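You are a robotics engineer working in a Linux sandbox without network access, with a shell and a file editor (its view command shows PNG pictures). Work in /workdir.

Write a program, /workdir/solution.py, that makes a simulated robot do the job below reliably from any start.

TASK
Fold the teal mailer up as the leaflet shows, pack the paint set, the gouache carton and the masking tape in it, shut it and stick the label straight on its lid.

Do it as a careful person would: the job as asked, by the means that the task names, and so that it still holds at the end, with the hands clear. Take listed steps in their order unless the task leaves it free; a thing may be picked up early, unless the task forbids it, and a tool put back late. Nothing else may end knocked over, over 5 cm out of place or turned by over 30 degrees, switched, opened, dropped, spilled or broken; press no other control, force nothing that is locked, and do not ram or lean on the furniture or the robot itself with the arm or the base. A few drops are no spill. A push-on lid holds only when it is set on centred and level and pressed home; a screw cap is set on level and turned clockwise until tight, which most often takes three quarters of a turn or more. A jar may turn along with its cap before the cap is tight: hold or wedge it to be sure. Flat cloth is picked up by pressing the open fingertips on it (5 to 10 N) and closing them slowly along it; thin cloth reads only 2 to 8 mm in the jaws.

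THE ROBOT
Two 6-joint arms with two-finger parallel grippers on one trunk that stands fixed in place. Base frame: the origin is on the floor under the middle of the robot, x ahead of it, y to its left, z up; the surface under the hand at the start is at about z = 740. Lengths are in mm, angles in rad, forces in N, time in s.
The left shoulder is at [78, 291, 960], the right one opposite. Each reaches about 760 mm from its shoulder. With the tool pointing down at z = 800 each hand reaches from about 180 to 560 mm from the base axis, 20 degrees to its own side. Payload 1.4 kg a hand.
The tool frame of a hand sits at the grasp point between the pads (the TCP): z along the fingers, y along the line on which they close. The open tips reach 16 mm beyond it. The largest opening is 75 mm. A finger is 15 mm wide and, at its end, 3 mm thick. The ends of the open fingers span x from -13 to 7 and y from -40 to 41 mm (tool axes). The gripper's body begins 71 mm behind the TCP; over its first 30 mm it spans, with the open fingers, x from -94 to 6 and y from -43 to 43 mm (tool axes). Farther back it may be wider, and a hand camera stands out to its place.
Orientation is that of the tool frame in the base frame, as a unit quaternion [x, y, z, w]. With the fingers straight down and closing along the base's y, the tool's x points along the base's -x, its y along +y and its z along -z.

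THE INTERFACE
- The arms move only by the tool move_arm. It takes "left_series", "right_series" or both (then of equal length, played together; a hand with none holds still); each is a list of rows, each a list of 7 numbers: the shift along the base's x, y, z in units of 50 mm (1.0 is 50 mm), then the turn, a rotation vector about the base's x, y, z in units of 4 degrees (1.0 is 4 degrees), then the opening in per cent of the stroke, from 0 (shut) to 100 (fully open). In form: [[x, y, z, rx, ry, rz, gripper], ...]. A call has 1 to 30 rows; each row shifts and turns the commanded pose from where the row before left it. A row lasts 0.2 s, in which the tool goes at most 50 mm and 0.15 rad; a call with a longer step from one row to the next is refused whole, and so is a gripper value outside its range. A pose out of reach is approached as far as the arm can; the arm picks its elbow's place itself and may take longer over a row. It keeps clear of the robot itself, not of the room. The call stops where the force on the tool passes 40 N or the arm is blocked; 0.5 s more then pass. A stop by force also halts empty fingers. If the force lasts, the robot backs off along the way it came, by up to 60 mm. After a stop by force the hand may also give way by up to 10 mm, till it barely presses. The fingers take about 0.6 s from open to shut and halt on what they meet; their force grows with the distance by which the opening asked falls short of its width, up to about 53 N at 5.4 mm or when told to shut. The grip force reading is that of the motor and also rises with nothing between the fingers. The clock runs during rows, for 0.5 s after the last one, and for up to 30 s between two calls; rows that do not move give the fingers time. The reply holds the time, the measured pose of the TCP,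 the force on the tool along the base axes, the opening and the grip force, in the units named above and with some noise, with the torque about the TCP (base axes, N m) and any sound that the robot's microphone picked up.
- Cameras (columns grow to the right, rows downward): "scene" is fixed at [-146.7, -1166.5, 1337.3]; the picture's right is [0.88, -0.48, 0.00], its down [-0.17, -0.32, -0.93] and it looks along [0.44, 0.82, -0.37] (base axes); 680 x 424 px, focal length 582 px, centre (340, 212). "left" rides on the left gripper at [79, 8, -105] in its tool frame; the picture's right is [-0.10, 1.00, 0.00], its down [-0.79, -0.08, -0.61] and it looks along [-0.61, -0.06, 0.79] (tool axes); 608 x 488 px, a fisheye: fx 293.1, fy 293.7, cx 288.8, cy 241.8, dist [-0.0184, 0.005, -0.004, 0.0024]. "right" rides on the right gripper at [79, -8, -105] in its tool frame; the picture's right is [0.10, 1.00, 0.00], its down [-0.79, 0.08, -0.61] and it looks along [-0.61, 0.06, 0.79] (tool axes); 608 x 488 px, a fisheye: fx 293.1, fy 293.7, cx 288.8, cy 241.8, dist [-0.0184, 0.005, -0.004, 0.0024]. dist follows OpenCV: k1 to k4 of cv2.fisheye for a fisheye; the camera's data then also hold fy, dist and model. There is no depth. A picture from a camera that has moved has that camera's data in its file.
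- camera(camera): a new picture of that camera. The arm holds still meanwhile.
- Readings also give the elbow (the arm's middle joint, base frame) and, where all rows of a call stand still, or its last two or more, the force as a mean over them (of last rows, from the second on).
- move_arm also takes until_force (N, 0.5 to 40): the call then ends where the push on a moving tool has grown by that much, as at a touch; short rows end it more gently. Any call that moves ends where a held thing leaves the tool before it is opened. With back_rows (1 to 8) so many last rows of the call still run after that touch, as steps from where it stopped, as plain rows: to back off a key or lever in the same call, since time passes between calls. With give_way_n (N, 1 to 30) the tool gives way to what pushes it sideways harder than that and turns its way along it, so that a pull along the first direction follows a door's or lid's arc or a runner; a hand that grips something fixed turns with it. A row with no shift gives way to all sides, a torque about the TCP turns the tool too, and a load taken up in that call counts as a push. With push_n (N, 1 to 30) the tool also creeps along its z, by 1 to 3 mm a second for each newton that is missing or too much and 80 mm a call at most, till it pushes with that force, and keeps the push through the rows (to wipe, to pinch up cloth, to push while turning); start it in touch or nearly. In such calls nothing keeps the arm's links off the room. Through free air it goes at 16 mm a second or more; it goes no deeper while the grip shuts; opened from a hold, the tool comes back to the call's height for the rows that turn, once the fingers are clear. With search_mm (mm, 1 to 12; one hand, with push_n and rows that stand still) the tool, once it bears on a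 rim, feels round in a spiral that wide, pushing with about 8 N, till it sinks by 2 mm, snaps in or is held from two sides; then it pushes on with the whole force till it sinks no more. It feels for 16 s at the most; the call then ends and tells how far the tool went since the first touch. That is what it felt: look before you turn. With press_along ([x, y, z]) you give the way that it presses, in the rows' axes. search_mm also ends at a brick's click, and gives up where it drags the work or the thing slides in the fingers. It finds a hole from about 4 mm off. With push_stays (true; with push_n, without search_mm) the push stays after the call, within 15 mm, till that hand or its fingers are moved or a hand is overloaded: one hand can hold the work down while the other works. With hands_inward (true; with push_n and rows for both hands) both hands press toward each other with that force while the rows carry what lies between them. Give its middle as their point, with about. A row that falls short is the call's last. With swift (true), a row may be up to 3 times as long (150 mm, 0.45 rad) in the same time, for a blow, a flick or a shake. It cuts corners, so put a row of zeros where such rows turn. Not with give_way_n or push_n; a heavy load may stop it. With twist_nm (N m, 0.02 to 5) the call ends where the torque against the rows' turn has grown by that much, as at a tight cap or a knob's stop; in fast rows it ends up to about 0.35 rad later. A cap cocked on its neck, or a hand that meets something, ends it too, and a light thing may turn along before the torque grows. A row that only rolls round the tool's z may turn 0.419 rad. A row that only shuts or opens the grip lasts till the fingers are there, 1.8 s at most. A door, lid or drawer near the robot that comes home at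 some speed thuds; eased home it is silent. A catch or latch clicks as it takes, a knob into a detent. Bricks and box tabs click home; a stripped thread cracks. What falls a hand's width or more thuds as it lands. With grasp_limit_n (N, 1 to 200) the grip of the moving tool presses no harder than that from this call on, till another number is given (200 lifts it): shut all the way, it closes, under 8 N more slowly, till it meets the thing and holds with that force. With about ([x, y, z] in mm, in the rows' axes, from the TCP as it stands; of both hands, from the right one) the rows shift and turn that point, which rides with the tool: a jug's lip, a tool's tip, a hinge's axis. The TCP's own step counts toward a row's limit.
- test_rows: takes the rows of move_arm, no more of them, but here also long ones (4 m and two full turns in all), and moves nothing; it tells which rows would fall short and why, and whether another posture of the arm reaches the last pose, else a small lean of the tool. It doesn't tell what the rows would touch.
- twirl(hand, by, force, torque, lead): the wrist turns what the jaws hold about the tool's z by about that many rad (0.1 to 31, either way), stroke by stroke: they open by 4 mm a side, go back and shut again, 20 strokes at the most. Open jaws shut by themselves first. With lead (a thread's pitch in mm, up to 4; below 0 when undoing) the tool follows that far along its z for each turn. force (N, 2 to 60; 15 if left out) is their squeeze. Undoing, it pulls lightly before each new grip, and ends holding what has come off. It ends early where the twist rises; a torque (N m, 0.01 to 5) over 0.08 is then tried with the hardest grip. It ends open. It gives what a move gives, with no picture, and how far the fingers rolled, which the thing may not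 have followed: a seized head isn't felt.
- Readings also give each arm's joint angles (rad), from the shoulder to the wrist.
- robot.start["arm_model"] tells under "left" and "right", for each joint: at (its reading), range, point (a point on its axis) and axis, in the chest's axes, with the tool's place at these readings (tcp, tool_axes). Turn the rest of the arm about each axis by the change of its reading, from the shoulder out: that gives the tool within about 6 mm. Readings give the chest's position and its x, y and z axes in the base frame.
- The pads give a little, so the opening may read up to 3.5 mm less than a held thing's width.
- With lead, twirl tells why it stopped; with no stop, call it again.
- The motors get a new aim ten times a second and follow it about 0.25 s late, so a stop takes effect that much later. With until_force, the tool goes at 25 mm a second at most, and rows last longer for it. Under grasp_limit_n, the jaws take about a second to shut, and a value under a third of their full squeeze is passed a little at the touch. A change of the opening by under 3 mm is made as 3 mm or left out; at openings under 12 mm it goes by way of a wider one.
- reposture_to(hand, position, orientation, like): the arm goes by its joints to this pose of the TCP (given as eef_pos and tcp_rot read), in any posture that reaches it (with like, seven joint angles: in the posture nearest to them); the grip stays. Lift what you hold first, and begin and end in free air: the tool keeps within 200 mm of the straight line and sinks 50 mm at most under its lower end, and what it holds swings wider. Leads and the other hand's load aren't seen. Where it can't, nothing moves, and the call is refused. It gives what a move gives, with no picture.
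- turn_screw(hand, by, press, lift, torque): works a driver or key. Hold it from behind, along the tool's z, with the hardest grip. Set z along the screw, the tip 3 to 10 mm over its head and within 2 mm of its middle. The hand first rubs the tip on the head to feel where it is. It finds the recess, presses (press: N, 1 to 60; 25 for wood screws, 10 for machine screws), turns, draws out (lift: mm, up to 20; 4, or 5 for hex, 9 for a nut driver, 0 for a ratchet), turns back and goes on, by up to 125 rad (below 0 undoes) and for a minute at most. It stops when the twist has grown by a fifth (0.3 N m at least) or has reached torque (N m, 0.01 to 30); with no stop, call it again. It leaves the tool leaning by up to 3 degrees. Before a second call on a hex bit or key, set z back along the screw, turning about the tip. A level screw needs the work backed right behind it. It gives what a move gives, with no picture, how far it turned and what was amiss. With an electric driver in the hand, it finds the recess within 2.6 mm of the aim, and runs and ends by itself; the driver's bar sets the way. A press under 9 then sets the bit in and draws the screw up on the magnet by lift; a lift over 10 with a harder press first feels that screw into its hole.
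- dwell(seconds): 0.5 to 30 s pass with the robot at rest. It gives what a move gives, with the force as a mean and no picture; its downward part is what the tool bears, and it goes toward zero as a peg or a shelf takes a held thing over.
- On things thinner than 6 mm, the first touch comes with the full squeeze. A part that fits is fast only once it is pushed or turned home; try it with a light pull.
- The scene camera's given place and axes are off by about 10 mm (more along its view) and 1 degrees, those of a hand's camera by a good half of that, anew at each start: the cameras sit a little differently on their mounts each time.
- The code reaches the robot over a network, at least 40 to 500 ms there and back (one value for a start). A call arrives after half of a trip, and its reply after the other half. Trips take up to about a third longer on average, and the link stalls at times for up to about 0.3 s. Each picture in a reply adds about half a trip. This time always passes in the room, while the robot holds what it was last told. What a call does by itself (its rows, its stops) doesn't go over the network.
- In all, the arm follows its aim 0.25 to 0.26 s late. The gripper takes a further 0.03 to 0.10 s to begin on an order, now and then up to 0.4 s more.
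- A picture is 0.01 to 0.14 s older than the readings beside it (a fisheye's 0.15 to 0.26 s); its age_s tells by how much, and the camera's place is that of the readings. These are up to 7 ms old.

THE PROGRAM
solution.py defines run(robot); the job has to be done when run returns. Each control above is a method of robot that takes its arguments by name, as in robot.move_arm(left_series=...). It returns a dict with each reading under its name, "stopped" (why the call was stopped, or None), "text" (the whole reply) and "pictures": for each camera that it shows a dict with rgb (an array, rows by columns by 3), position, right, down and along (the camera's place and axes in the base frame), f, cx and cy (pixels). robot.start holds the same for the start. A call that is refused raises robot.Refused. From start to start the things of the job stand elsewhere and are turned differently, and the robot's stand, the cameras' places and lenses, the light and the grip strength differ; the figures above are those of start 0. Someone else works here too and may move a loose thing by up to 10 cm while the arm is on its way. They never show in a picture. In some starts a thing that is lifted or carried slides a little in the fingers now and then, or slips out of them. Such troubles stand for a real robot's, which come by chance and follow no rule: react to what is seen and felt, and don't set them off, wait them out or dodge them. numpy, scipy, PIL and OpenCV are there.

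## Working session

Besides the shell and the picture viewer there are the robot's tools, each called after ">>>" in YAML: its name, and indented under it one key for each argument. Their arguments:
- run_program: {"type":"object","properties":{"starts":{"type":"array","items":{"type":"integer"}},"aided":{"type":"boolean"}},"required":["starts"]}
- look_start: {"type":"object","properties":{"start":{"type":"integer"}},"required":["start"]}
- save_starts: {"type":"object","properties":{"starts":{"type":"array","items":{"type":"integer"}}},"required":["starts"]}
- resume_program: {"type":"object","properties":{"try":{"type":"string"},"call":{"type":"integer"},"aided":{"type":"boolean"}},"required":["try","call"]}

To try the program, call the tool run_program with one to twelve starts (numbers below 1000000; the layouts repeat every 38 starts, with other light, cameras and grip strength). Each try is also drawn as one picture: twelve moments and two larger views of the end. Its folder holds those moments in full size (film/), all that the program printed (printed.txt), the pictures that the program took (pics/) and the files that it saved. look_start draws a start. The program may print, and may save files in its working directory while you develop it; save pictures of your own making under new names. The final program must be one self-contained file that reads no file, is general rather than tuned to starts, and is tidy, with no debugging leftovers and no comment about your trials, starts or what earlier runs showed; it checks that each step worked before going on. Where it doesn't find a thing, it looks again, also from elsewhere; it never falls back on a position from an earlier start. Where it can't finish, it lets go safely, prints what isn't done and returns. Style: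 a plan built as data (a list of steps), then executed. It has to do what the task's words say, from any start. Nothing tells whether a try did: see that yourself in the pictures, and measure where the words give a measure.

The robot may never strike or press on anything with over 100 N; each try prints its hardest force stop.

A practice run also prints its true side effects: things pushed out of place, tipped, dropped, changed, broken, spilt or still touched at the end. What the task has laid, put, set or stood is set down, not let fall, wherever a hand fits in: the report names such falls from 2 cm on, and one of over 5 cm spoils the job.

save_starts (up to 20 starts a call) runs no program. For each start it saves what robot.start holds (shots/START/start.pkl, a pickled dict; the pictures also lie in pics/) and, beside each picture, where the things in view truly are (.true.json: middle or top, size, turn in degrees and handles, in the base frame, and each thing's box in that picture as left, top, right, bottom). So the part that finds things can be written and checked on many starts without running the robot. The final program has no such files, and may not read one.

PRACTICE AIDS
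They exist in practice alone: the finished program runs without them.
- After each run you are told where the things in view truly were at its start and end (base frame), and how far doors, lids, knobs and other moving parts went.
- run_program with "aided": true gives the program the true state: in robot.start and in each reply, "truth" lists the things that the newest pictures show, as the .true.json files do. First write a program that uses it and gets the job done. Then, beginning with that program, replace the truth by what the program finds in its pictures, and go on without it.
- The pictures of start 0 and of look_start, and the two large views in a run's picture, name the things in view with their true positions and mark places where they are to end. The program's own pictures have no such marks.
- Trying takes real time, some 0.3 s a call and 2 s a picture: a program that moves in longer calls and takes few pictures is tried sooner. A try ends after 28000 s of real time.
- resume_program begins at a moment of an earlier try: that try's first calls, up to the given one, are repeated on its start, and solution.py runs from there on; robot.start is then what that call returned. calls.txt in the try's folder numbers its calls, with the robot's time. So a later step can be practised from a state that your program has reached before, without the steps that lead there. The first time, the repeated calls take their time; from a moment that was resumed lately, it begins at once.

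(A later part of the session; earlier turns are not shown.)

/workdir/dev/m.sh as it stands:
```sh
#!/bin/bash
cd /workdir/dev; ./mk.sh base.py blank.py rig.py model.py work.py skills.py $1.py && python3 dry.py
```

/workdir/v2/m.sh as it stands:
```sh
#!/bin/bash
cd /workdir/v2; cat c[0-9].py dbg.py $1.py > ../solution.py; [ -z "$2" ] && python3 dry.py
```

>>> run_program:
  starts: [11,13,0,33,25]
  aided: true

```text
start 11: the program ran to its end; ended at 914 s after 418 calls; force stops 0; side effects: none; picture: runs/138_start11/film.png
truly, at the start (base frame, mm): teal mailer middle [424.0, 25.0, 741.0], turned -67.0 degrees; paint set middle [518.0, 330.0, 750.0], turned 20.0 degrees; teal mailer inside top [428.0, 27.0, 743.0], turned -67.0 degrees; gouache carton middle [405.0, 340.0, 751.0], turned 161.0 degrees; masking tape middle [441.0, 507.0, 749.0], turned 161.0 degrees; label middle [473.0, -305.0, 815.0], turned -85.0 degrees; teal mailer left inner wall middle [353.0, 193.0, 741.0], turned to 0.0 degrees (shut 90.0, open 0.0); sienna watercolour pan middle [393.0, -558.0, 752.0], turned -91.0 degrees; teal mailer left wall top middle [365.0, 165.0, 741.0], turned to 0.0 degrees (shut 90.0, open 0.0); teal mailer left outer wall middle [377.0, 136.0, 741.0], turned to -0.0 degrees (shut 90.0, open 0.0); lime watercolour pan middle [457.0, -557.0, 752.0], turned -84.0 degrees; rose watercolour pan middle [393.0, -603.0, 752.0], turned -90.0 degrees; teal mailer left front ear middle [303.0, 98.0, 741.0], turned to -0.0 degrees (shut 90.0, open 0.0); label feeder middle [523.0, -301.0, 777.0], turned -85.0 degrees; teal mailer left back ear middle [455.0, 163.0, 741.0], turned to 0.0 degrees (shut 90.0, open 0.0); grey watercolour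 pan middle [457.0, -605.0, 752.0], turned -93.0 degrees
truly, at the end (base frame, mm): teal mailer middle [360.0, 15.0, 741.0], turned -86.0 degrees; paint set middle [520.0, 378.0, 750.0], turned -20.0 degrees; teal mailer inside top [364.0, 15.0, 743.0], turned -86.0 degrees; gouache carton middle [399.0, 379.0, 751.0], turned 164.0 degrees; masking tape middle [441.0, 507.0, 749.0], turned 161.0 degrees; label middle [473.0, -305.0, 815.0], turned -85.0 degrees; teal mailer right lid wing middle [436.0, -60.0, 855.0], turned to 95.3 degrees (shut 90.0, open 0.0); teal mailer right wall top middle [367.0, -75.0, 797.0], turned to 80.6 degrees (shut 90.0, open 0.0); teal mailer right outer wall middle [367.0, -79.0, 769.0], turned to 89.6 degrees (shut 90.0, open 0.0); teal mailer right inner wall middle [366.0, -72.0, 771.0], turned to 98.6 degrees (shut 90.0, open 0.0); teal mailer tuck flap middle [472.0, 23.0, 913.0], turned to 41.8 degrees (shut 90.0, open 0.0); teal mailer lid middle [446.0, 21.0, 843.0], turned to -31.7 degrees (shut 90.0, open 0.0); label feeder middle [523.0, -301.0, 777.0], turned -85.0 degrees; teal mailer left wall top middle [351.0, 140.0, 790.0], turned to 4.5 degrees (shut 90.0, open 0.0); teal mailer front wall middle [303.0, 10.0, 769.0], turned to 89.4 degrees (shut 90.0, open 0.0); teal mailer left inner wall middle [352.0, 115.0, 801.0], turned to 101.6 degrees (shut 90.0, open 0.0)
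truly, parts that move: teal mailer left inner wall turns from 90 (shut) to 0 (open) degrees: 0 at the start, 0 to 153.5 on the way, 101.6 at the end; teal mailer left wall top turns from 90 (shut) to 0 (open) degrees: 0 at the start, -18.2 to 99.2 on the way, 4.5 at the end; teal mailer left outer wall turns from 90 (shut) to 0 (open) degrees: -0 at the start, -0 to 90.5 on the way, 56.4 at the end; teal mailer left front ear turns from 90 (shut) to 0 (open) degrees: -0 at the start, -77.6 to 172 on the way, 88.3 at the end; teal mailer left back ear turns from 90 (shut) to 0 (open) degrees: 0 at the start, -5.9 to 171.9 on the way, 89 at the end; teal mailer right front ear turns from 90 (shut) to 0 (open) degrees: -0 at the start, -77.6 to 172 on the way, 89.5 at the end; teal mailer left lid wing turns from 90 (shut) to 0 (open) degrees: 0 at the start, -0.7 to 172 on the way, 95.2 at the end; teal mailer front wall turns from 90 (shut) to 0 (open) degrees: 0 at the start, 0 to 160.8 on the way, 89.4 at the end
0@0 1@41 2@54x2 3@78x2 4@100 raise the back wall: the finger does not get under the flap
5@134x2 6@186 7@199 8@218 9@237 10@283x0 11@283 12@315x0 13@315 14@327 15@353 fold the tuck flap: a move was cut short: out of reach
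the left hand is not free: a move was cut short: out of reach
fold the tuck flap: the mailer is not to be made out
16@379x2 FAILED fold the tuck flap
END 418 t914 Il=102 Tl=4 Ol=56 FEl=88 BEl=89 FEr=90 Wl=95 fr=89 ba=89 Or=90 li=-32 BEr=90 Tr=81 Wr=95 Ir=99 fl=42 @=(360,15,741,-86,0) paint=-351,185,66,z10,t0 gouac=-360,64,70,z11,t0 maski=-485,115,67,z9,t0 label=327,90,1,z75,t0

start 13: the program ran to its end; ended at 938 s after 405 calls; force stops 0; side effects: none; picture: runs/138_start13/film.png
truly, at the start (base frame, mm): teal mailer middle [388.0, -89.0, 741.0], turned -87.0 degrees; paint set middle [575.0, 148.0, 750.0], turned 70.0 degrees; teal mailer inside top [392.0, -88.0, 743.0], turned -87.0 degrees; gouache carton middle [302.0, 331.0, 751.0], turned -3.0 degrees; masking tape middle [435.0, 272.0, 749.0], turned -115.0 degrees; label middle [300.0, -432.0, 815.0], turned -77.0 degrees; teal mailer right outer wall middle [394.0, -209.0, 741.0], turned to -0.0 degrees (shut 90.0, open 0.0); teal mailer right front ear middle [311.0, -208.0, 741.0], turned to -0.0 degrees (shut 90.0, open 0.0); teal mailer right wall top middle [396.0, -240.0, 741.0], turned to 0.0 degrees (shut 90.0, open 0.0); teal mailer front wall middle [304.0, -93.0, 741.0], turned to 0.0 degrees (shut 90.0, open 0.0); teal mailer right inner wall middle [398.0, -271.0, 741.0], turned to 0.0 degrees (shut 90.0, open 0.0); teal mailer right back ear middle [476.0, -199.0, 741.0], turned to 0.0 degrees (shut 90.0, open 0.0); teal mailer back wall middle [472.0, -84.0, 741.0], turned to -0.0 degrees (shut 90.0, open 0.0); teal mailer left front ear middle [299.0, 22.0, 741.0], turned to -0.0 degrees (shut 90.0, open 0.0); teal mailer left outer wall middle [381.0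, 32.0, 741.0], turned to -0.0 degrees (shut 90.0, open 0.0); teal mailer right lid wing middle [561.0, -181.0, 741.0], turned to 0.0 degrees (shut 90.0, open 0.0)
truly, at the end (base frame, mm): teal mailer middle [360.0, 8.0, 741.0], turned -85.0 degrees; paint set middle [479.0, 377.0, 750.0], turned 11.0 degrees; teal mailer inside top [364.0, 8.0, 743.0], turned -85.0 degrees; gouache carton middle [302.0, 331.0, 751.0], turned -3.0 degrees; masking tape middle [400.0, 377.0, 749.0], turned -102.0 degrees; label middle [300.0, -432.0, 815.0], turned -77.0 degrees; teal mailer right lid wing middle [437.0, -65.0, 855.0], turned to 96.0 degrees (shut 90.0, open 0.0); teal mailer right wall top middle [368.0, -82.0, 797.0], turned to 83.3 degrees (shut 90.0, open 0.0); teal mailer right outer wall middle [368.0, -85.0, 769.0], turned to 89.5 degrees (shut 90.0, open 0.0); teal mailer right inner wall middle [368.0, -78.0, 770.0], turned to 95.9 degrees (shut 90.0, open 0.0); teal mailer tuck flap middle [471.0, 18.0, 913.0], turned to 39.9 degrees (shut 90.0, open 0.0); teal mailer lid middle [446.0, 16.0, 843.0], turned to -31.4 degrees (shut 90.0, open 0.0); teal mailer left wall top middle [348.0, 132.0, 791.0], turned to 2.8 degrees (shut 90.0, open 0.0); teal mailer front wall middle [303.0, 3.0, 769.0], turned to 89.2 degrees (shut 90.0, open 0.0); teal mailer left inner wall middle [350.0, 108.0, 801.0], turned to 103.1 degrees (shut 90.0, open 0.0); teal mailer back wall middle [416.0, 13.0, 769.0], turned to 89.3 degrees (shut 90.0, open 0.0)
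truly, parts that move: teal mailer right outer wall turns from 90 (shut) to 0 (open) degrees: -0 at the start, -0.8 to 90.5 on the way, 89.5 at the end; teal mailer right front ear turns from 90 (shut) to 0 (open) degrees: -0 at the start, -77.3 to 172 on the way, 89.5 at the end; teal mailer right wall top turns from 90 (shut) to 0 (open) degrees: 0 at the start, 0 to 98.9 on the way, 83.3 at the end; teal mailer front wall turns from 90 (shut) to 0 (open) degrees: 0 at the start, 0 to 160.7 on the way, 89.2 at the end; teal mailer right inner wall turns from 90 (shut) to 0 (open) degrees: 0 at the start, 0 to 98.1 on the way, 95.9 at the end; teal mailer right back ear turns from 90 (shut) to 0 (open) degrees: 0 at the start, -2.6 to 156.6 on the way, 89.5 at the end; teal mailer back wall turns from 90 (shut) to 0 (open) degrees: -0 at the start, -0 to 135.7 on the way, 89.3 at the end; teal mailer left front ear turns from 90 (shut) to 0 (open) degrees: -0 at the start, -77.3 to 172 on the way, 88.4 at the end
0@0 1@41 2@54x2 3@78x2 4@103 5@137 6@174 7@187 8@206 9@225 10@270x0 11@270 12@302x0 13@302 14@314 15@340 fold the tuck flap: a move was cut short: out of reach
the left hand is not free: a move was cut short: out of reach
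fold the tuck flap: the mailer is not to be made out
16@366x2 FAILED fold the tuck flap
END 405 t937 Or=90 FEr=90 Tr=83 fr=89 Ir=96 BEr=90 ba=89 FEl=88 Ol=57 Wr=96 Il=103 Tl=3 BEl=89 Wl=96 li=-31 fl=40 @=(360,8,741,-85,0) paint=-357,151,-84,z10,t0 gouac=-327,-30,82,z11,t0 maski=-364,72,-17,z9,t0 label=433,-98,8,z75,t0

start 0: the program ran to its end; ended at 493 s after 194 calls; force stops 0; side effects: none; picture: runs/138_start0/film.png
truly, at the start (base frame, mm): teal mailer middle [474.0, -78.0, 741.0], turned -129.0 degrees; paint set middle [401.0, 197.0, 750.0], turned 83.0 degrees; teal mailer inside top [477.0, -80.0, 743.0], turned -129.0 degrees; gouache carton middle [494.0, 246.0, 751.0], turned 84.0 degrees; masking tape middle [643.0, 205.0, 749.0], turned 25.0 degrees; label middle [513.0, -452.0, 815.0], turned -80.0 degrees; teal mailer right front ear middle [338.0, -115.0, 741.0], turned to -0.0 degrees (shut 90.0, open 0.0); teal mailer right wall top middle [379.0, -196.0, 741.0], turned to 0.0 degrees (shut 90.0, open 0.0); teal mailer right inner wall middle [360.0, -220.0, 741.0], turned to 0.0 degrees (shut 90.0, open 0.0); teal mailer right outer wall middle [399.0, -172.0, 741.0], turned to -0.0 degrees (shut 90.0, open 0.0); teal mailer front wall middle [409.0, -25.0, 741.0], turned to 0.0 degrees (shut 90.0, open 0.0); teal mailer right back ear middle [467.0, -219.0, 741.0], turned to 0.0 degrees (shut 90.0, open 0.0); teal mailer back wall middle [540.0, -130.0, 741.0], turned to -0.0 degrees (shut 90.0, open 0.0); teal mailer left front ear middle [482.0, 64.0, 741.0], turned to -0.0 degrees (shut 90.0, open 0.0); teal mailer right lid wing middle [541.0, -262.0, 741.0], turned to 0.0 degrees (shut 90.0, open 0.0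); teal mailer left outer wall middle [550.0, 17.0, 741.0], turned to -0.0 degrees (shut 90.0, open 0.0)
truly, at the end (base frame, mm): teal mailer middle [383.0, -21.0, 741.0], turned -1.0 degrees; paint set middle [402.0, 372.0, 750.0], turned -18.0 degrees; teal mailer inside top [383.0, -17.0, 743.0], turned -1.0 degrees; gouache carton middle [522.0, 371.0, 751.0], turned -21.0 degrees; masking tape middle [643.0, 205.0, 749.0], turned 25.0 degrees; label middle [513.0, -452.0, 815.0], turned -80.0 degrees; teal mailer front wall middle [381.0, -104.0, 746.0], turned to 10.5 degrees (shut 90.0, open 0.0); teal mailer left front ear middle [267.0, -101.0, 746.0], turned to 0.0 degrees (shut 90.0, open 0.0); teal mailer tuck flap middle [389.0, 224.0, 742.0], turned to 0.1 degrees (shut 90.0, open 0.0); teal mailer right front ear middle [496.0, -106.0, 746.0], turned to 0.0 degrees (shut 90.0, open 0.0); teal mailer left lid wing middle [285.0, 149.0, 742.0], turned to 0.1 degrees (shut 90.0, open 0.0); teal mailer lid middle [387.0, 145.0, 742.0], turned to -0.0 degrees (shut 90.0, open 0.0); teal mailer left outer wall middle [262.0, -18.0, 741.0], turned to -0.8 degrees (shut 90.0, open 0.0); teal mailer left wall top middle [231.0, -18.0, 741.0], turned to 0.2 degrees (shut 90.0, open 0.0); teal mailer right outer wall middle [504.0, -24.0, 742.0], turned to 0.0 degrees (shut 90.0, open 0.0); teal mailer left inner wall middle [201.0, -17.0, 740.0], turned to 0.0 degrees (shut 90.0, open 0.0)
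truly, parts that move: teal mailer right front ear turns from 90 (shut) to 0 (open) degrees: -0 at the start, -0 to 0.1 on the way, 0 at the end; teal mailer right wall top turns from 90 (shut) to 0 (open) degrees: 0 at the start, 0 to 0.1 on the way, 0 at the end; teal mailer right inner wall turns from 90 (shut) to 0 (open) degrees: 0 at the start, 0 to 0 on the way, 0 at the end; teal mailer right outer wall turns from 90 (shut) to 0 (open) degrees: -0 at the start, -0 to 0.6 on the way, 0 at the end; teal mailer front wall turns from 90 (shut) to 0 (open) degrees: 0 at the start, 0 to 24.6 on the way, 10.5 at the end; teal mailer right back ear turns from 90 (shut) to 0 (open) degrees: 0 at the start, 0 to 0 on the way, 0 at the end; teal mailer back wall turns from 90 (shut) to 0 (open) degrees: -0 at the start, -0 to -0 on the way, 0 at the end; teal mailer left front ear turns from 90 (shut) to 0 (open) degrees: -0 at the start, -0 to 0.1 on the way, 0 at the end
0@0 1@41 set the goods out of the way: a move was cut short: stopped in row 14 (left hand): the held thing left the tool; the commanded pose is now the measured one
2@54x3 3@97x4 raise the front wall: the pad slid off the edge
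raise the front wall: a move was cut short: stopped in row 1 (right hand): the arm was blocked; the commanded pose is now the measured one
4@147x2 FAILED raise the front wall
END 194 t493 fr=10 Ol=-1 @=(383,-21,741,-1,0) paint=12,393,-17,z10,t0 gouac=132,394,-20,z11,t0 maski=256,231,26,z9,t0 label=138,-429,-79,z75,t0

start 33: the program ran to its end; ended at 317 s after 139 calls; force stops 0; side effects: none; picture: runs/138_start33/film.png
truly, at the start (base frame, mm): teal mailer middle [394.0, -16.0, 741.0], turned 136.0 degrees; paint set middle [321.0, 427.0, 750.0], turned -54.0 degrees; teal mailer inside top [391.0, -19.0, 743.0], turned 136.0 degrees; gouache carton middle [379.0, 329.0, 751.0], turned -147.0 degrees; masking tape middle [209.0, 277.0, 749.0], turned 74.0 degrees; label middle [456.0, -259.0, 815.0], turned -112.0 degrees; teal mailer back wall middle [335.0, -76.0, 741.0], turned to -0.0 degrees (shut 90.0, open 0.0); teal mailer lid middle [278.0, -135.0, 741.0], turned to -0.0 degrees (shut 90.0, open 0.0); teal mailer right back ear middle [254.0, 5.0, 741.0], turned to 0.0 degrees (shut 90.0, open 0.0); teal mailer right lid wing middle [204.0, -65.0, 741.0], turned to 0.0 degrees (shut 90.0, open 0.0); teal mailer left back ear middle [418.0, -155.0, 741.0], turned to 0.0 degrees (shut 90.0, open 0.0); teal mailer left lid wing middle [350.0, -207.0, 741.0], turned to 0.0 degrees (shut 90.0, open 0.0); teal mailer right outer wall middle [307.0, 68.0, 741.0], turned to -0.0 degrees (shut 90.0, open 0.0); teal mailer tuck flap middle [223.0, -192.0, 741.0], turned to -0.0 degrees (shut 90.0, open 0.0); teal mailer left outer wall middle [481.0, -100.0, 741.0], turned to -0.0 degrees (shut 90.0, open 0.0); teal mailer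 right wall top middle [285.0, 90.0, 741.0], turned to 0.0 degrees (shut 90.0, open 0.0)
truly, at the end (base frame, mm): teal mailer middle [394.0, -16.0, 741.0], turned 136.0 degrees; paint set middle [321.0, 427.0, 750.0], turned -54.0 degrees; teal mailer inside top [391.0, -19.0, 743.0], turned 136.0 degrees; gouache carton middle [379.0, 329.0, 751.0], turned -147.0 degrees; masking tape middle [209.0, 277.0, 749.0], turned 74.0 degrees; label middle [456.0, -259.0, 815.0], turned -112.0 degrees; teal mailer tuck flap middle [223.0, -192.0, 741.0], turned to -0.0 degrees (shut 90.0, open 0.0); teal mailer left lid wing middle [350.0, -207.0, 741.0], turned to 0.0 degrees (shut 90.0, open 0.0); teal mailer lid middle [278.0, -135.0, 741.0], turned to -0.0 degrees (shut 90.0, open 0.0); label feeder middle [503.0, -278.0, 777.0], turned -112.0 degrees; sienna watercolour pan middle [293.0, -558.0, 752.0], turned -91.0 degrees; teal mailer right inner wall middle [263.0, 111.0, 741.0], turned to 0.0 degrees (shut 90.0, open 0.0); teal mailer right front ear middle [369.0, 123.0, 741.0], turned to -0.0 degrees (shut 90.0, open 0.0); teal mailer left back ear middle [418.0, -155.0, 741.0], turned to 0.0 degrees (shut 90.0, open 0.0); lime watercolour pan middle [357.0, -557.0, 752.0], turned -84.0 degrees; teal mailer right wall top middle [285.0, 90.0, 741.0], turned to 0.0 degrees (shut 90.0, open 0.0)
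truly, parts that move: teal mailer back wall turns from 90 (shut) to 0 (open) degrees: -0 at the start, -0 to -0 on the way, -0 at the end; teal mailer lid turns from 90 (shut) to 0 (open) degrees: -0 at the start, -0 to -0 on the way, -0 at the end; teal mailer right back ear turns from 90 (shut) to 0 (open) degrees: 0 at the start, 0 to 0 on the way, 0 at the end; teal mailer right lid wing turns from 90 (shut) to 0 (open) degrees: 0 at the start, 0 to 0 on the way, 0 at the end; teal mailer left back ear turns from 90 (shut) to 0 (open) degrees: 0 at the start, 0 to 0 on the way, 0 at the end; teal mailer left lid wing turns from 90 (shut) to 0 (open) degrees: 0 at the start, 0 to 0 on the way, 0 at the end; teal mailer right outer wall turns from 90 (shut) to 0 (open) degrees: -0 at the start, -0 to -0 on the way, -0 at the end; teal mailer tuck flap turns from 90 (shut) to 0 (open) degrees: -0 at the start, -0 to -0 on the way, -0 at the end
0@0 1@41 set the goods out of the way: a move was cut short: out of reach
set the goods out of the way: a move was cut short: out of reach
set the goods out of the way: a move was cut short: out of reach
set the goods out of the way: a move was cut short: out of reach
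set the goods out of the way: a move was cut short: out of reach
set the goods out of the way: a move was cut short: out of reach
set the goods out of the way: a move was cut short: out of reach
2@54x7 FAILED set the goods out of the way
END 139 t316 @=(394,-16,741,136,0) paint=360,-268,-10,z10,t0 gouac=250,-238,77,z11,t0 maski=337,-82,-62,z9,t0 label=-213,132,-68,z75,t0

start 25: the program ran to its end; ended at 1050 s after 464 calls; force stops 0; side effects: pc tape on the floor; pc mailer front is still touched; pc mailer left side is still touched; pc mailer left roll is still touched; picture: runs/138_start25/film.png
truly, at the start (base frame, mm): teal mailer middle [396.0, -217.0, 741.0], turned -11.0 degrees; paint set middle [268.0, 50.0, 750.0], turned -64.0 degrees; teal mailer inside top [397.0, -213.0, 743.0], turned -11.0 degrees; gouache carton middle [402.0, 289.0, 751.0], turned 156.0 degrees; masking tape middle [500.0, 178.0, 749.0], turned -20.0 degrees; label middle [446.0, -528.0, 815.0], turned -53.0 degrees; teal mailer front wall middle [380.0, -300.0, 741.0], turned to 0.0 degrees (shut 90.0, open 0.0); teal mailer left front ear middle [267.0, -276.0, 741.0], turned to -0.0 degrees (shut 90.0, open 0.0); teal mailer left lid wing middle [328.0, -33.0, 741.0], turned to 0.0 degrees (shut 90.0, open 0.0); teal mailer left outer wall middle [277.0, -194.0, 741.0], turned to -0.0 degrees (shut 90.0, open 0.0); teal mailer left wall top middle [247.0, -188.0, 741.0], turned to -0.0 degrees (shut 90.0, open 0.0); teal mailer back wall middle [412.0, -135.0, 741.0], turned to -0.0 degrees (shut 90.0, open 0.0); teal mailer left inner wall middle [217.0, -182.0, 741.0], turned to -0.0 degrees (shut 90.0, open 0.0); teal mailer left back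 ear middle [300.0, -114.0, 741.0], turned to 0.0 degrees (shut 90.0, open 0.0); teal mailer right front ear middle [493.0, -321.0, 741.0], turned to -0.0 degrees (shut 90.0, open 0.0); teal mailer tuck flap middle [444.0, 23.0, 741.0], turned to -0.0 degrees (shut 90.0, open 0.0)
truly, at the end (base frame, mm): teal mailer middle [447.0, -5.0, 742.0], turned -84.0 degrees; paint set middle [462.0, 382.0, 750.0], turned -19.0 degrees; teal mailer inside top [451.0, -4.0, 743.0], turned -84.0 degrees; gouache carton middle [339.0, 366.0, 751.0], turned 161.0 degrees; masking tape middle [503.0, 486.0, 9.0], turned 34.0 degrees; label middle [446.0, -528.0, 815.0], turned -53.0 degrees; teal mailer left wall top middle [438.0, 85.0, 797.0], turned to 82.9 degrees (shut 90.0, open 0.0); teal mailer left outer wall middle [437.0, 88.0, 769.0], turned to 89.4 degrees (shut 90.0, open 0.0); teal mailer left inner wall middle [438.0, 81.0, 770.0], turned to 96.3 degrees (shut 90.0, open 0.0); teal mailer front wall middle [391.0, -11.0, 769.0], turned to 90.7 degrees (shut 90.0, open 0.0); teal mailer left lid wing middle [471.0, 79.0, 851.0], turned to 93.7 degrees (shut 90.0, open 0.0); teal mailer lid middle [500.0, 1.0, 851.0], turned to 2.3 degrees (shut 90.0, open 0.0); teal mailer back wall middle [503.0, 1.0, 769.0], turned to 90.8 degrees (shut 90.0, open 0.0); teal mailer right lid wing middle [488.0, -82.0, 851.0], turned to 93.8 degrees (shut 90.0, open 0.0); teal mailer right wall top middle [457.0, -95.0, 797.0], turned to 81.7 degrees (shut 90.0, open 0.0); teal mailer tuck flap middle [495.0, 0.0, 930.0], turned to -0.2 degrees (shut 90.0, open 0.0)
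truly, parts that move: teal mailer front wall turns from 90 (shut) to 0 (open) degrees: 0 at the start, 0 to 160.9 on the way, 90.7 at the end; teal mailer left front ear turns from 90 (shut) to 0 (open) degrees: -0 at the start, -77.8 to 172 on the way, 89.5 at the end; teal mailer left lid wing turns from 90 (shut) to 0 (open) degrees: 0 at the start, -0.2 to 172 on the way, 93.7 at the end; teal mailer left outer wall turns from 90 (shut) to 0 (open) degrees: -0 at the start, -0.3 to 90.5 on the way, 89.4 at the end; teal mailer left wall top turns from 90 (shut) to 0 (open) degrees: -0 at the start, -0 to 99.3 on the way, 82.9 at the end; teal mailer back wall turns from 90 (shut) to 0 (open) degrees: -0 at the start, -0 to 132.3 on the way, 90.8 at the end; teal mailer left inner wall turns from 90 (shut) to 0 (open) degrees: -0 at the start, -0 to 107.1 on the way, 96.3 at the end; teal mailer left back ear turns from 90 (shut) to 0 (open) degrees: 0 at the start, 0 to 170.1 on the way, 89.5 at the end
0@0 1@41 set the goods out of the way: a move was cut short: stopped in row 1 (left hand): the held thing left the tool; the commanded pose is now the measured one
set the goods out of the way: not to be seen: masking tape
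2@54x4 3@130 4@144 raise the back wall: the pad slid off the edge
5@177x2 6@235 7@248 8@267 9@286 10@327x0 11@327 12@364x0 13@364 14@376 15@401 fold the tuck flap: a move was cut short: out of reach
the left hand is not free: a move was cut short: out of reach
fold the tuck flap: the left jaws shut to 1.6 mm
the left hand is not free: a move was cut short: out of reach
16@426x2 FAILED fold the tuck flap
END 464 t1050 fr=91 FEl=90 Wl=94 Ol=89 Tl=83 ba=91 Il=96 BEl=90 FEr=90 li=2 Wr=94 BEr=90 Or=90 Tr=82 Ir=98 @=(447,-5,742,-84,0) paint=-383,55,65,z10,t0 gouac=-380,-69,65,z11,t0 maski=-482,107,-62,z-731,t0 label=520,-56,31,z75,t0
```

```bash
cd /workdir/v3; ls; wc -l [cde][0-9].py; cat m.sh t.sh; ls ../runs | tail -15
```

```text
c1.py
c2.py
c3.py
c4.py
d1.py
d2.py
dbg.py
dry.py
drypatch.py
e1.py
e2.py
e3.py
f.sh
m.sh
off.py
p.py
t.sh
  164 c1.py
  341 c2.py
  249 c3.py
   51 c4.py
   89 d1.py
  133 d2.py
  144 e1.py
  503 e2.py
  250 e3.py
 1924 total
#!/bin/bash
# m.sh 'python lines' : builds the instrumented solution
cd /workdir/v3; (cat [cde][0-9].py dbg.py; echo "$1"; [ -n "$2" ] && cat $2.py) > ../solution.py; python3 -m py_compile ../solution.py
#!/bin/bash
# t.sh [from-call [to-call]] : trace of the newest run
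d=$(ls -d /workdir/runs/${3}* | tail -1); awk -v a=${1:-0} -v b=${2:-99999} '/^[0-9]/{n=$1} n>=a&&n<=b&&!/##/{ if ($1=="#") printf " %s", $0; else printf "\n%s", $0 }' $d/trace.txt | tr -s ' '; echo
128_start13
129_start11
130_start11
131_start11
132_start11
133_start11
134_start11
135_start11
136_start11
137_start11
138_start0
138_start11
138_start13
138_start25
138_start33
```

```bash
cd /workdir/v3; cat c2.py
```

```text
# ---------------------------------------------------------------- the arms

JOINTS = [0, 1, 3, 4, 5, 6]                                     # the readings that belong to real joints
STIFFNESS = np.array([80, 80, 80, 10, 10, 10]) * 1000.0         # of the motors, N mm a radian
FLEX = np.array([0.14, 0.14, 0.14, 0.07, 0.07, 0.02])           # unread give, as a share of the motors' give
STICTION = np.radians([0.14, 0.33, 0.27, 0.25, 0.24, 0.16])     # how far a moving joint trails its command
TIP = np.array([-2.0, 0.0, 15.0])                               # the middle of the shut fingertips, tool axes
OPEN = 75.0


class Arm:
    """One arm: its fitted kinematics, its latest readings and what it was last told."""

    def __init__(self, start, name):
        self.name, self.side = name, 1 if name == 'left' else -1
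        model = start['arm_model'][name]
        chest = pose(start['chest position'], np.array(start['chest axes']).T)
        self.rest = np.array(model['at'])[JOINTS]
        self.limits = np.array(model['range'])[JOINTS].T
        self.points = apply(chest, model['point'])[JOINTS]
        self.axes = np.array([unit(chest[:3, :3] @ model['axis'][j]) for j in JOINTS])
        self.tool = chest @ pose(model['tcp'], Rotation.from_matrix(np.array(model['tool_axes']).T).as_matrix())
        self.read(start)
        self.given_mount = inv(self.reading) @ Picture(start['pictures'][name]).pose
        self.trim, self.lead = np.zeros(6), np.zeros(6)
        self.point, self.grip, self.holding, self.adrift = TIP, min(self.width, OPEN), False, False
        self.forget_commands()
        self.adopt(np.zeros(18))

    def read(self, reply):
        axes = Rotation.from_quat(reply[self.name + '_tcp_rot']).as_matrix()
        self.reading = pose(reply[self.name + '_eef_pos'], axes)
        self.q = np.array(reply[self.name + '_joint angles'])[JOINTS]
        self.width = reply[self.name + '_grip_width']

    def forget_commands(self):
        self.sent, self.target = self.reading, self.q
        self.push, self.bend = ZERO, np.zeros(6)

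    def adopt(self, fit):
        """Takes on joint offsets (6), a shift and a turn of the whole arm (6) and of its camera (6)."""
        self.fit, self.offsets = fit, np.radians(fit[:6])
        self.stand = shifted(about(self.points[0], from_rotvec(np.radians(fit[9:12]))), fit[6:9])
        self.mount = nudged(self.given_mount, fit[12:])

    def nominal(self, q):
        """The tool pose, joint points and joint axes that the controller reckons with."""
        T, points, axes = np.eye(4), [], []
        for point, axis, angle in zip(self.points, self.axes, q - self.rest):
            points.append(apply(T, point))
            axes.append(T[:3, :3] @ axis)
            T = T @ about(point, from_rotvec(axis * angle))
        return T @ self.tool, np.array(points), np.array(axes)

    def actual(self, q):
        """The real tool pose at these readings, with the offsets and the sag, and its Jacobian."""
        T, points, axes = self.nominal(q)
        places = np.array([points[1:3].mean(0), points[2:4].mean(0), points[4], apply(T, [-35, 0, -110])])
        weights = np.array([12, 12, 4.4, 11]) * (np.array([1, 2, 3, 5]) >= np.arange(6)[:, None])
        moments = np.cross(weights @ places - weights.sum(1)[:, None] * points, -Z)
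        T, points, axes = self.nominal(q + self.offsets + (moments * axes).sum(1) * FLEX / STIFFNESS)
        return self.stand @ T, np.r_[np.cross(axes, T[:3, 3] - points).T, axes.T]

    def solve(self, T, q):
        """Joint angles near q that bring the real tool to T, and the distance left; the turn yields before the place."""
        low, high = self.limits[0] + 0.03, self.limits[1] - 0.03
        scale = np.repeat([1, 40], 3)
        for _ in range(50):
            now, J = self.actual(q)
            error, J = np.concatenate(difference(T, now)) * scale, J * scale[:, None]
            if norm(error) < 0.02:
                break
            for _ in range(2):
                step = np.linalg.solve(J.T @ J + 25 * np.eye(6), J.T @ error)
                J = J * ~((q <= low) & (step < 0) | (q >= high) & (step > 0))
            if np.abs(step).max() < 1e-4:
                break
            q = np.clip(q + step * min(1, 0.4 / np.abs(step).max()), low, high)
        return q, norm(error)

    def leeway(self, *poses):
        """How far the joints stay from their limits at these poses; below zero if one is out of reach."""
        found = [self.solve(T, self.rest) for T in poses]
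        return min(-left / 30 if left > 0.3 else min(*(q - self.limits[0]), *(self.limits[1] - q), q[2] - 0.4) for q, left in found)

    def loaded(self):
        """The joint readings with the give that the present load adds to them unread."""
        return self.q + FLEX * (self.q - self.target - self.bend)

    def now(self):
        return self.actual(self.loaded())[0]

    def goal(self):
        return self.actual(self.target)[0]

    def point_jacobian(self, q):
        T, J = self.actual(q)
        return J[:3] + np.cross(J[3:].T, T[:3, :3] @ self.point).T

    def give(self):
        """The compliance at the working point, mm a newton, in base axes."""
        J = self.point_jacobian(self.target)
        return J * (1 + FLEX) / STIFFNESS @ J.T

    def command(self, q, push):
        """The pose to ask for so that the joints end at q while the working point pushes with this force."""
        bend = self.point_jacobian(q).T @ push * (1 + FLEX) / STIFFNESS
        self.lead = np.clip(self.lead + (q + bend - self.target - self.bend) / 0.002, -1, 1)
        self.target, self.bend, self.push = q, bend, push
        return self.nominal(np.clip(q + bend + self.trim + STICTION * self.lead, self.limits[0] + 0.01, self.limits[1] - 0.01))[0]

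    def postures(self, way):
        """A way's stops with joint angles in place of the poses."""
        q, found = self.target, []
        for T, push, grip in way:
            q, left = self.solve(T, q)
            if left > 15:
                raise Trouble(f'the {self.name} hand cannot reach {T[:3, 3].round()}')
            found.append((q, push, grip))
        return found

    def row(self, q, push, grip):
        """One row of move_arm toward these joint angles."""
        (d, w), self.grip = difference(self.command(q, push), self.sent), grip
        if norm(d) < 0.1 and norm(w) < 1e-3:
            d = w = ZERO
        d, w = capped(d, 49.5), capped(w, 0.148)
        self.sent = pose(self.sent[:3, 3] + d, from_rotvec(w) @ self.sent[:3, :3])
        return [float(v) for v in (*d / 50, *np.degrees(w) / 4, 100 * self.grip / OPEN)]


def rows_needed(A, f, B, g, step):
    """How many rows take a tool from pose A and push f to B and g; it slows down where it comes into touch."""
    d, w = difference(B, A)
    most = (min(step, 3.5), 0.13, 1) if g.any() and not f.any() else (step, min(0.13, step / 120), 3)
    return max(1, math.ceil(max(norm(v) / m for v, m in zip((d, w, g - f), most)) - 0.01))


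class Rig:
    """Both arms and their cameras."""

    def __init__(self, robot):
        self.robot, self.clicks = robot, 0
        self.left, self.right = self.arms = [Arm(robot.start, name) for name in ('left', 'right')]

    def move(self, ways, step=30, rest=0, **options):
        """Plays ways {arm: [(pose, push, opening), ...]} together, step mm a row, then stands for some rows."""
        stops = {arm: [(arm.goal(), arm.push, arm.grip)] + way for arm, way in ways.items()}
        dense = {arm: [] for arm in ways}
        for k in range(1, max(map(len, stops.values()))):
            legs = {arm: (way[min(k, len(way)) - 1], way[min(k, len(way) - 1)]) for arm, way in stops.items()}
            n = max(rows_needed(*first[:2], *last[:2], step) for first, last in legs.values())
            for arm, ((A, f, u), (B, g, v)) in legs.items():
                dense[arm] += [(blend(A, B, t), f + (g - f) * t, u + (v - u) * t) for t in np.arange(1, n + 1) / n]
        self.play({arm: way + way[-1:] * rest for arm, way in dense.items()}, options)

    def play(self, ways, options):
        """Sends ways with one stop a row. A panel that springs out of open jaws halts both arms; they go on from there."""
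        while any(ways.values()):
            standing = {arm: [(arm.goal(), arm.push, arm.grip)] for arm in self.arms}
            postures = {arm: arm.postures(way[:30]) for arm, way in ways.items()}
            halt = self.send({arm.name + '_series': [arm.row(*stop) for stop in way] for arm, way in postures.items()}, options)
            if halt:
                self.move({**standing, **{arm: [way[halt - 1]] for arm, way in ways.items()}}, step=10)
            ways = {arm: way[halt or 30:] for arm, way in ways.items()}

    def send(self, rows, options):
        """Plays rows; gives the number of the row in which a harmless halt came, if one did."""
        reply = self.robot.move_arm(**rows, **options)
        stopped, self.clicks = reply['stopped'], self.clicks + reply['text'].count('click')
        for arm in self.arms:
            before = arm.reading
            arm.read(reply)
            if stopped or arm.name + ' hand out of reach' in reply['text']:
                arm.forget_commands()
                arm.sent, arm.adrift = arm.reading if arm.name + '_series' in rows else before, True
        halt = re.search(r'row (\d+) \((\w+) hand\): the held thing left', stopped or '')
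        if halt and not getattr(self, halt[2]).holding:
            return int(halt[1])
        if stopped or 'out of reach' in reply['text']:
            raise Trouble(f"a move was cut short: {stopped or 'out of reach'}")

    def travel(self, arm, poses):
        """Takes a free hand straight through these poses, turning it as its joints allow."""
        way, q = [], arm.target
        for T in poses:
            goal = arm.solve(T, arm.rest)[0]
            start = arm.actual(q)[0]
            d, w = difference(arm.actual(goal)[0], start)
            n = math.ceil(max(norm(d) / 36, norm(w) / 0.11, np.abs(goal - q).max() / 0.15, 0.1))
            for t in np.arange(1, n + 1) / n:
                between = q + (goal - q) * t
                straight = pose(start[:3, 3] + d * t, arm.actual(between)[0][:3, :3])
                way.append((arm.actual(arm.solve(straight, between)[0])[0], ZERO, arm.grip))
            q = goal
        self.move({arm: way}, step=42, rest=1)
        if arm.adrift:
            self.anchor(arm)

    def cross(self, arm, end, over=0):
        """Takes a free hand up to a height over the table, across, and down to a pose."""
        z = max(arm.goal()[2, 3], end[2, 3], TABLE + over)
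        self.travel(arm, [shifted(T, Z * (z - T[2, 3])) for T in (arm.goal(), end)] + [end])

    def anchor(self, arm):
        """After a stop the commanded pose is only roughly known; this sets it outright."""
        try:
            arm.read(self.robot.reposture_to(
                hand=arm.name, position=arm.sent[:3, 3].tolist(), like=np.insert(arm.q, 2, 0).tolist(),
                orientation=Rotation.from_matrix(arm.sent[:3, :3]).as_quat().tolist()))
            arm.adrift = False
        except self.robot.Refused:
            pass

    def look(self, arm):
        picture = Picture(self.robot.camera(camera=arm.name)['pictures'][arm.name])
        picture.pose = arm.now() @ arm.mount
        return picture


class Hand:
    """An arm that works in the frame of a thing; with mirror -1 that frame's x is read the other way round."""

    def __init__(self, rig, arm, thing, mirror=1):
        self.rig, self.arm, self.thing = rig, arm, thing
        self.flip, self.flip_tool = np.diag([mirror, 1.0, 1.0]), np.diag([1.0, mirror, 1.0])
        self.work_with(TIP)

    def work_with(self, point):
        """Makes this point of the tool the one that places and pushes refer to."""
        self.point, self.arm.point = np.array(point, float), self.flip_tool @ point

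    def axes(self):
        return self.thing.frame[:3, :3] @ self.flip

    def pose(self, p, R):
        return pose(self.thing.frame[:3, 3] + self.axes() @ (p - R @ self.point), self.axes() @ R @ self.flip_tool)

    def local(self, T):
        """The working point and the tool axes of a tool pose."""
        R = self.axes().T @ T[:3, :3] @ self.flip_tool
        return self.axes().T @ (T[:3, 3] - self.thing.frame[:3, 3]) + R @ self.point, R

    def tip(self):
        return self.local(self.arm.now())[0]

    def goal(self):
        return self.local(self.arm.goal())

    def way(self, *stops):
        """Stops are (place, tool axes), followed by a push and an opening where these are wanted."""
        def stop(p, R, push=ZERO, grip=self.arm.grip):
            return self.pose(np.array(p, float), R), self.axes() @ push, grip

        return {self.arm: [stop(*s) for s in stops]}

    def move(self, *stops, step=20, rest=0, grip=None, **options):
        if grip is not None:
            self.arm.grip = grip
        self.rig.move(self.way(*stops), step, rest, **options)

    def push(self, force, rest=1, **options):
        self.move((*self.goal(), np.array(force, float)), rest=rest, **options)

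    def wait(self, seconds):
        self.push(self.axes().T @ self.arm.push, rest=round(seconds * 5))

    def go(self, p, R, over=0, back=30, grip=None):
        """Rises to a height, crosses over, and comes in along the fingers."""
        if grip is not None:
            self.arm.grip = grip
        self.rig.cross(self.arm, self.pose(p - R[:, 2] * back, R), over)
        if back:
            self.move((p, R), step=12, rest=1)

    def withdraw(self, distance):
        """Eases off and backs out along the fingers."""
        p, R = self.goal()
        self.move((p, R), (p - R[:, 2] * distance, R), step=15)

    def press(self, p, R, force, over=100):
        """Sets the shut fingertips on a point from above and presses on it."""
        p = np.array(p, float)
        self.work_with(TIP)
        self.go(p + Z * 11, R, over, grip=0)
        self.move((p, R, -Z), (p, R, np.array(force, float)), step=10, rest=1)

    def pinch(self, p, R, opening, widths, over=0, back=45):
        """Shuts the jaws on a wall of the mailer, whose thickness has to lie between two widths."""
        p = np.array(p, float)
        self.work_with(TIP)
        self.go(p, R, over, back, opening)
        self.move((p, R), grip=0, rest=5, grasp_limit_n=200)
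        if not widths[0] <= self.arm.width <= widths[1]:
            raise Trouble(f'the {self.arm.name} jaws shut to {self.arm.width:.1f} mm')

    def let_go(self, opening, distance):
        self.move(self.goal(), step=8)
        self.move(self.goal(), grip=opening, rest=3)
        self.withdraw(distance)

    def shove(self, end):
        """Slides the thing in the jaws over the table."""
        (p, R), start, way = self.goal(), self.thing.frame, []
        for t in np.linspace(0, 1, 5):
            self.thing.frame = blend(start, end, t)
            way += self.way((p, R, -Z))[self.arm]
        self.rig.move({self.arm: way}, step=12, rest=2)

    def stroke(self, stops, force, most, strut=0):
        """Pushes a panel through stops (place, normal, way up the panel, tool axes), as hard as it takes.

        With a strut force the pad bears on the panel's cut edge instead; gives whether it stayed there.
        """
        forces = np.array([force, 0.0])
        for k, (p, *ways, R) in enumerate(stops + stops[-1:] * 4):
            self.move((p, R, (forces - [0, strut]) @ ways), step=8 if norm(p - self.goal()[0]) < 18 else 12)
            lag, ways = np.array(ways) @ (p - self.tip()), np.array(ways) @ self.axes().T
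            if strut and lag[1] > max(2 * strut, 14):
                return False
            if k >= len(stops) - 1 and (lag[0] < 1.5 or forces[0] == most):
                break
            forces += np.clip(0.8 * np.linalg.solve(ways @ self.arm.give() @ ways.T, lag), -2, 3)
            forces[0] = np.clip(forces[0], 0, most)
            forces[1] = np.clip(forces[1], -0.4 * forces[0], 0.4 * forces[0]) * (not strut)
        return True


def together(steps):
    """Takes hands through steps {hand: (place, tool axes, normal)}; each pushes till it no longer trails along its normal."""
    forces = {hand: ZERO for step in steps for hand in step}
    for step in steps:
        for _ in range(4):
            ways = {hand.arm: hand.way((p, R, forces[hand]))[hand.arm] for hand, (p, R, _) in step.items()}
            next(iter(step)).rig.move(ways, step=5, rest=1)
            lags = {hand: p - hand.tip() for hand, (p, _, _) in step.items()}
            for hand, lag in lags.items():
                more = 0.7 * np.linalg.solve(hand.axes().T @ hand.arm.give() @ hand.axes(), lag)
                forces[hand] = capped(forces[hand] + capped(more, 2), 8)
            if all(lags[hand] @ normal < 2 for hand, (_, _, normal) in step.items()):
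                break
```

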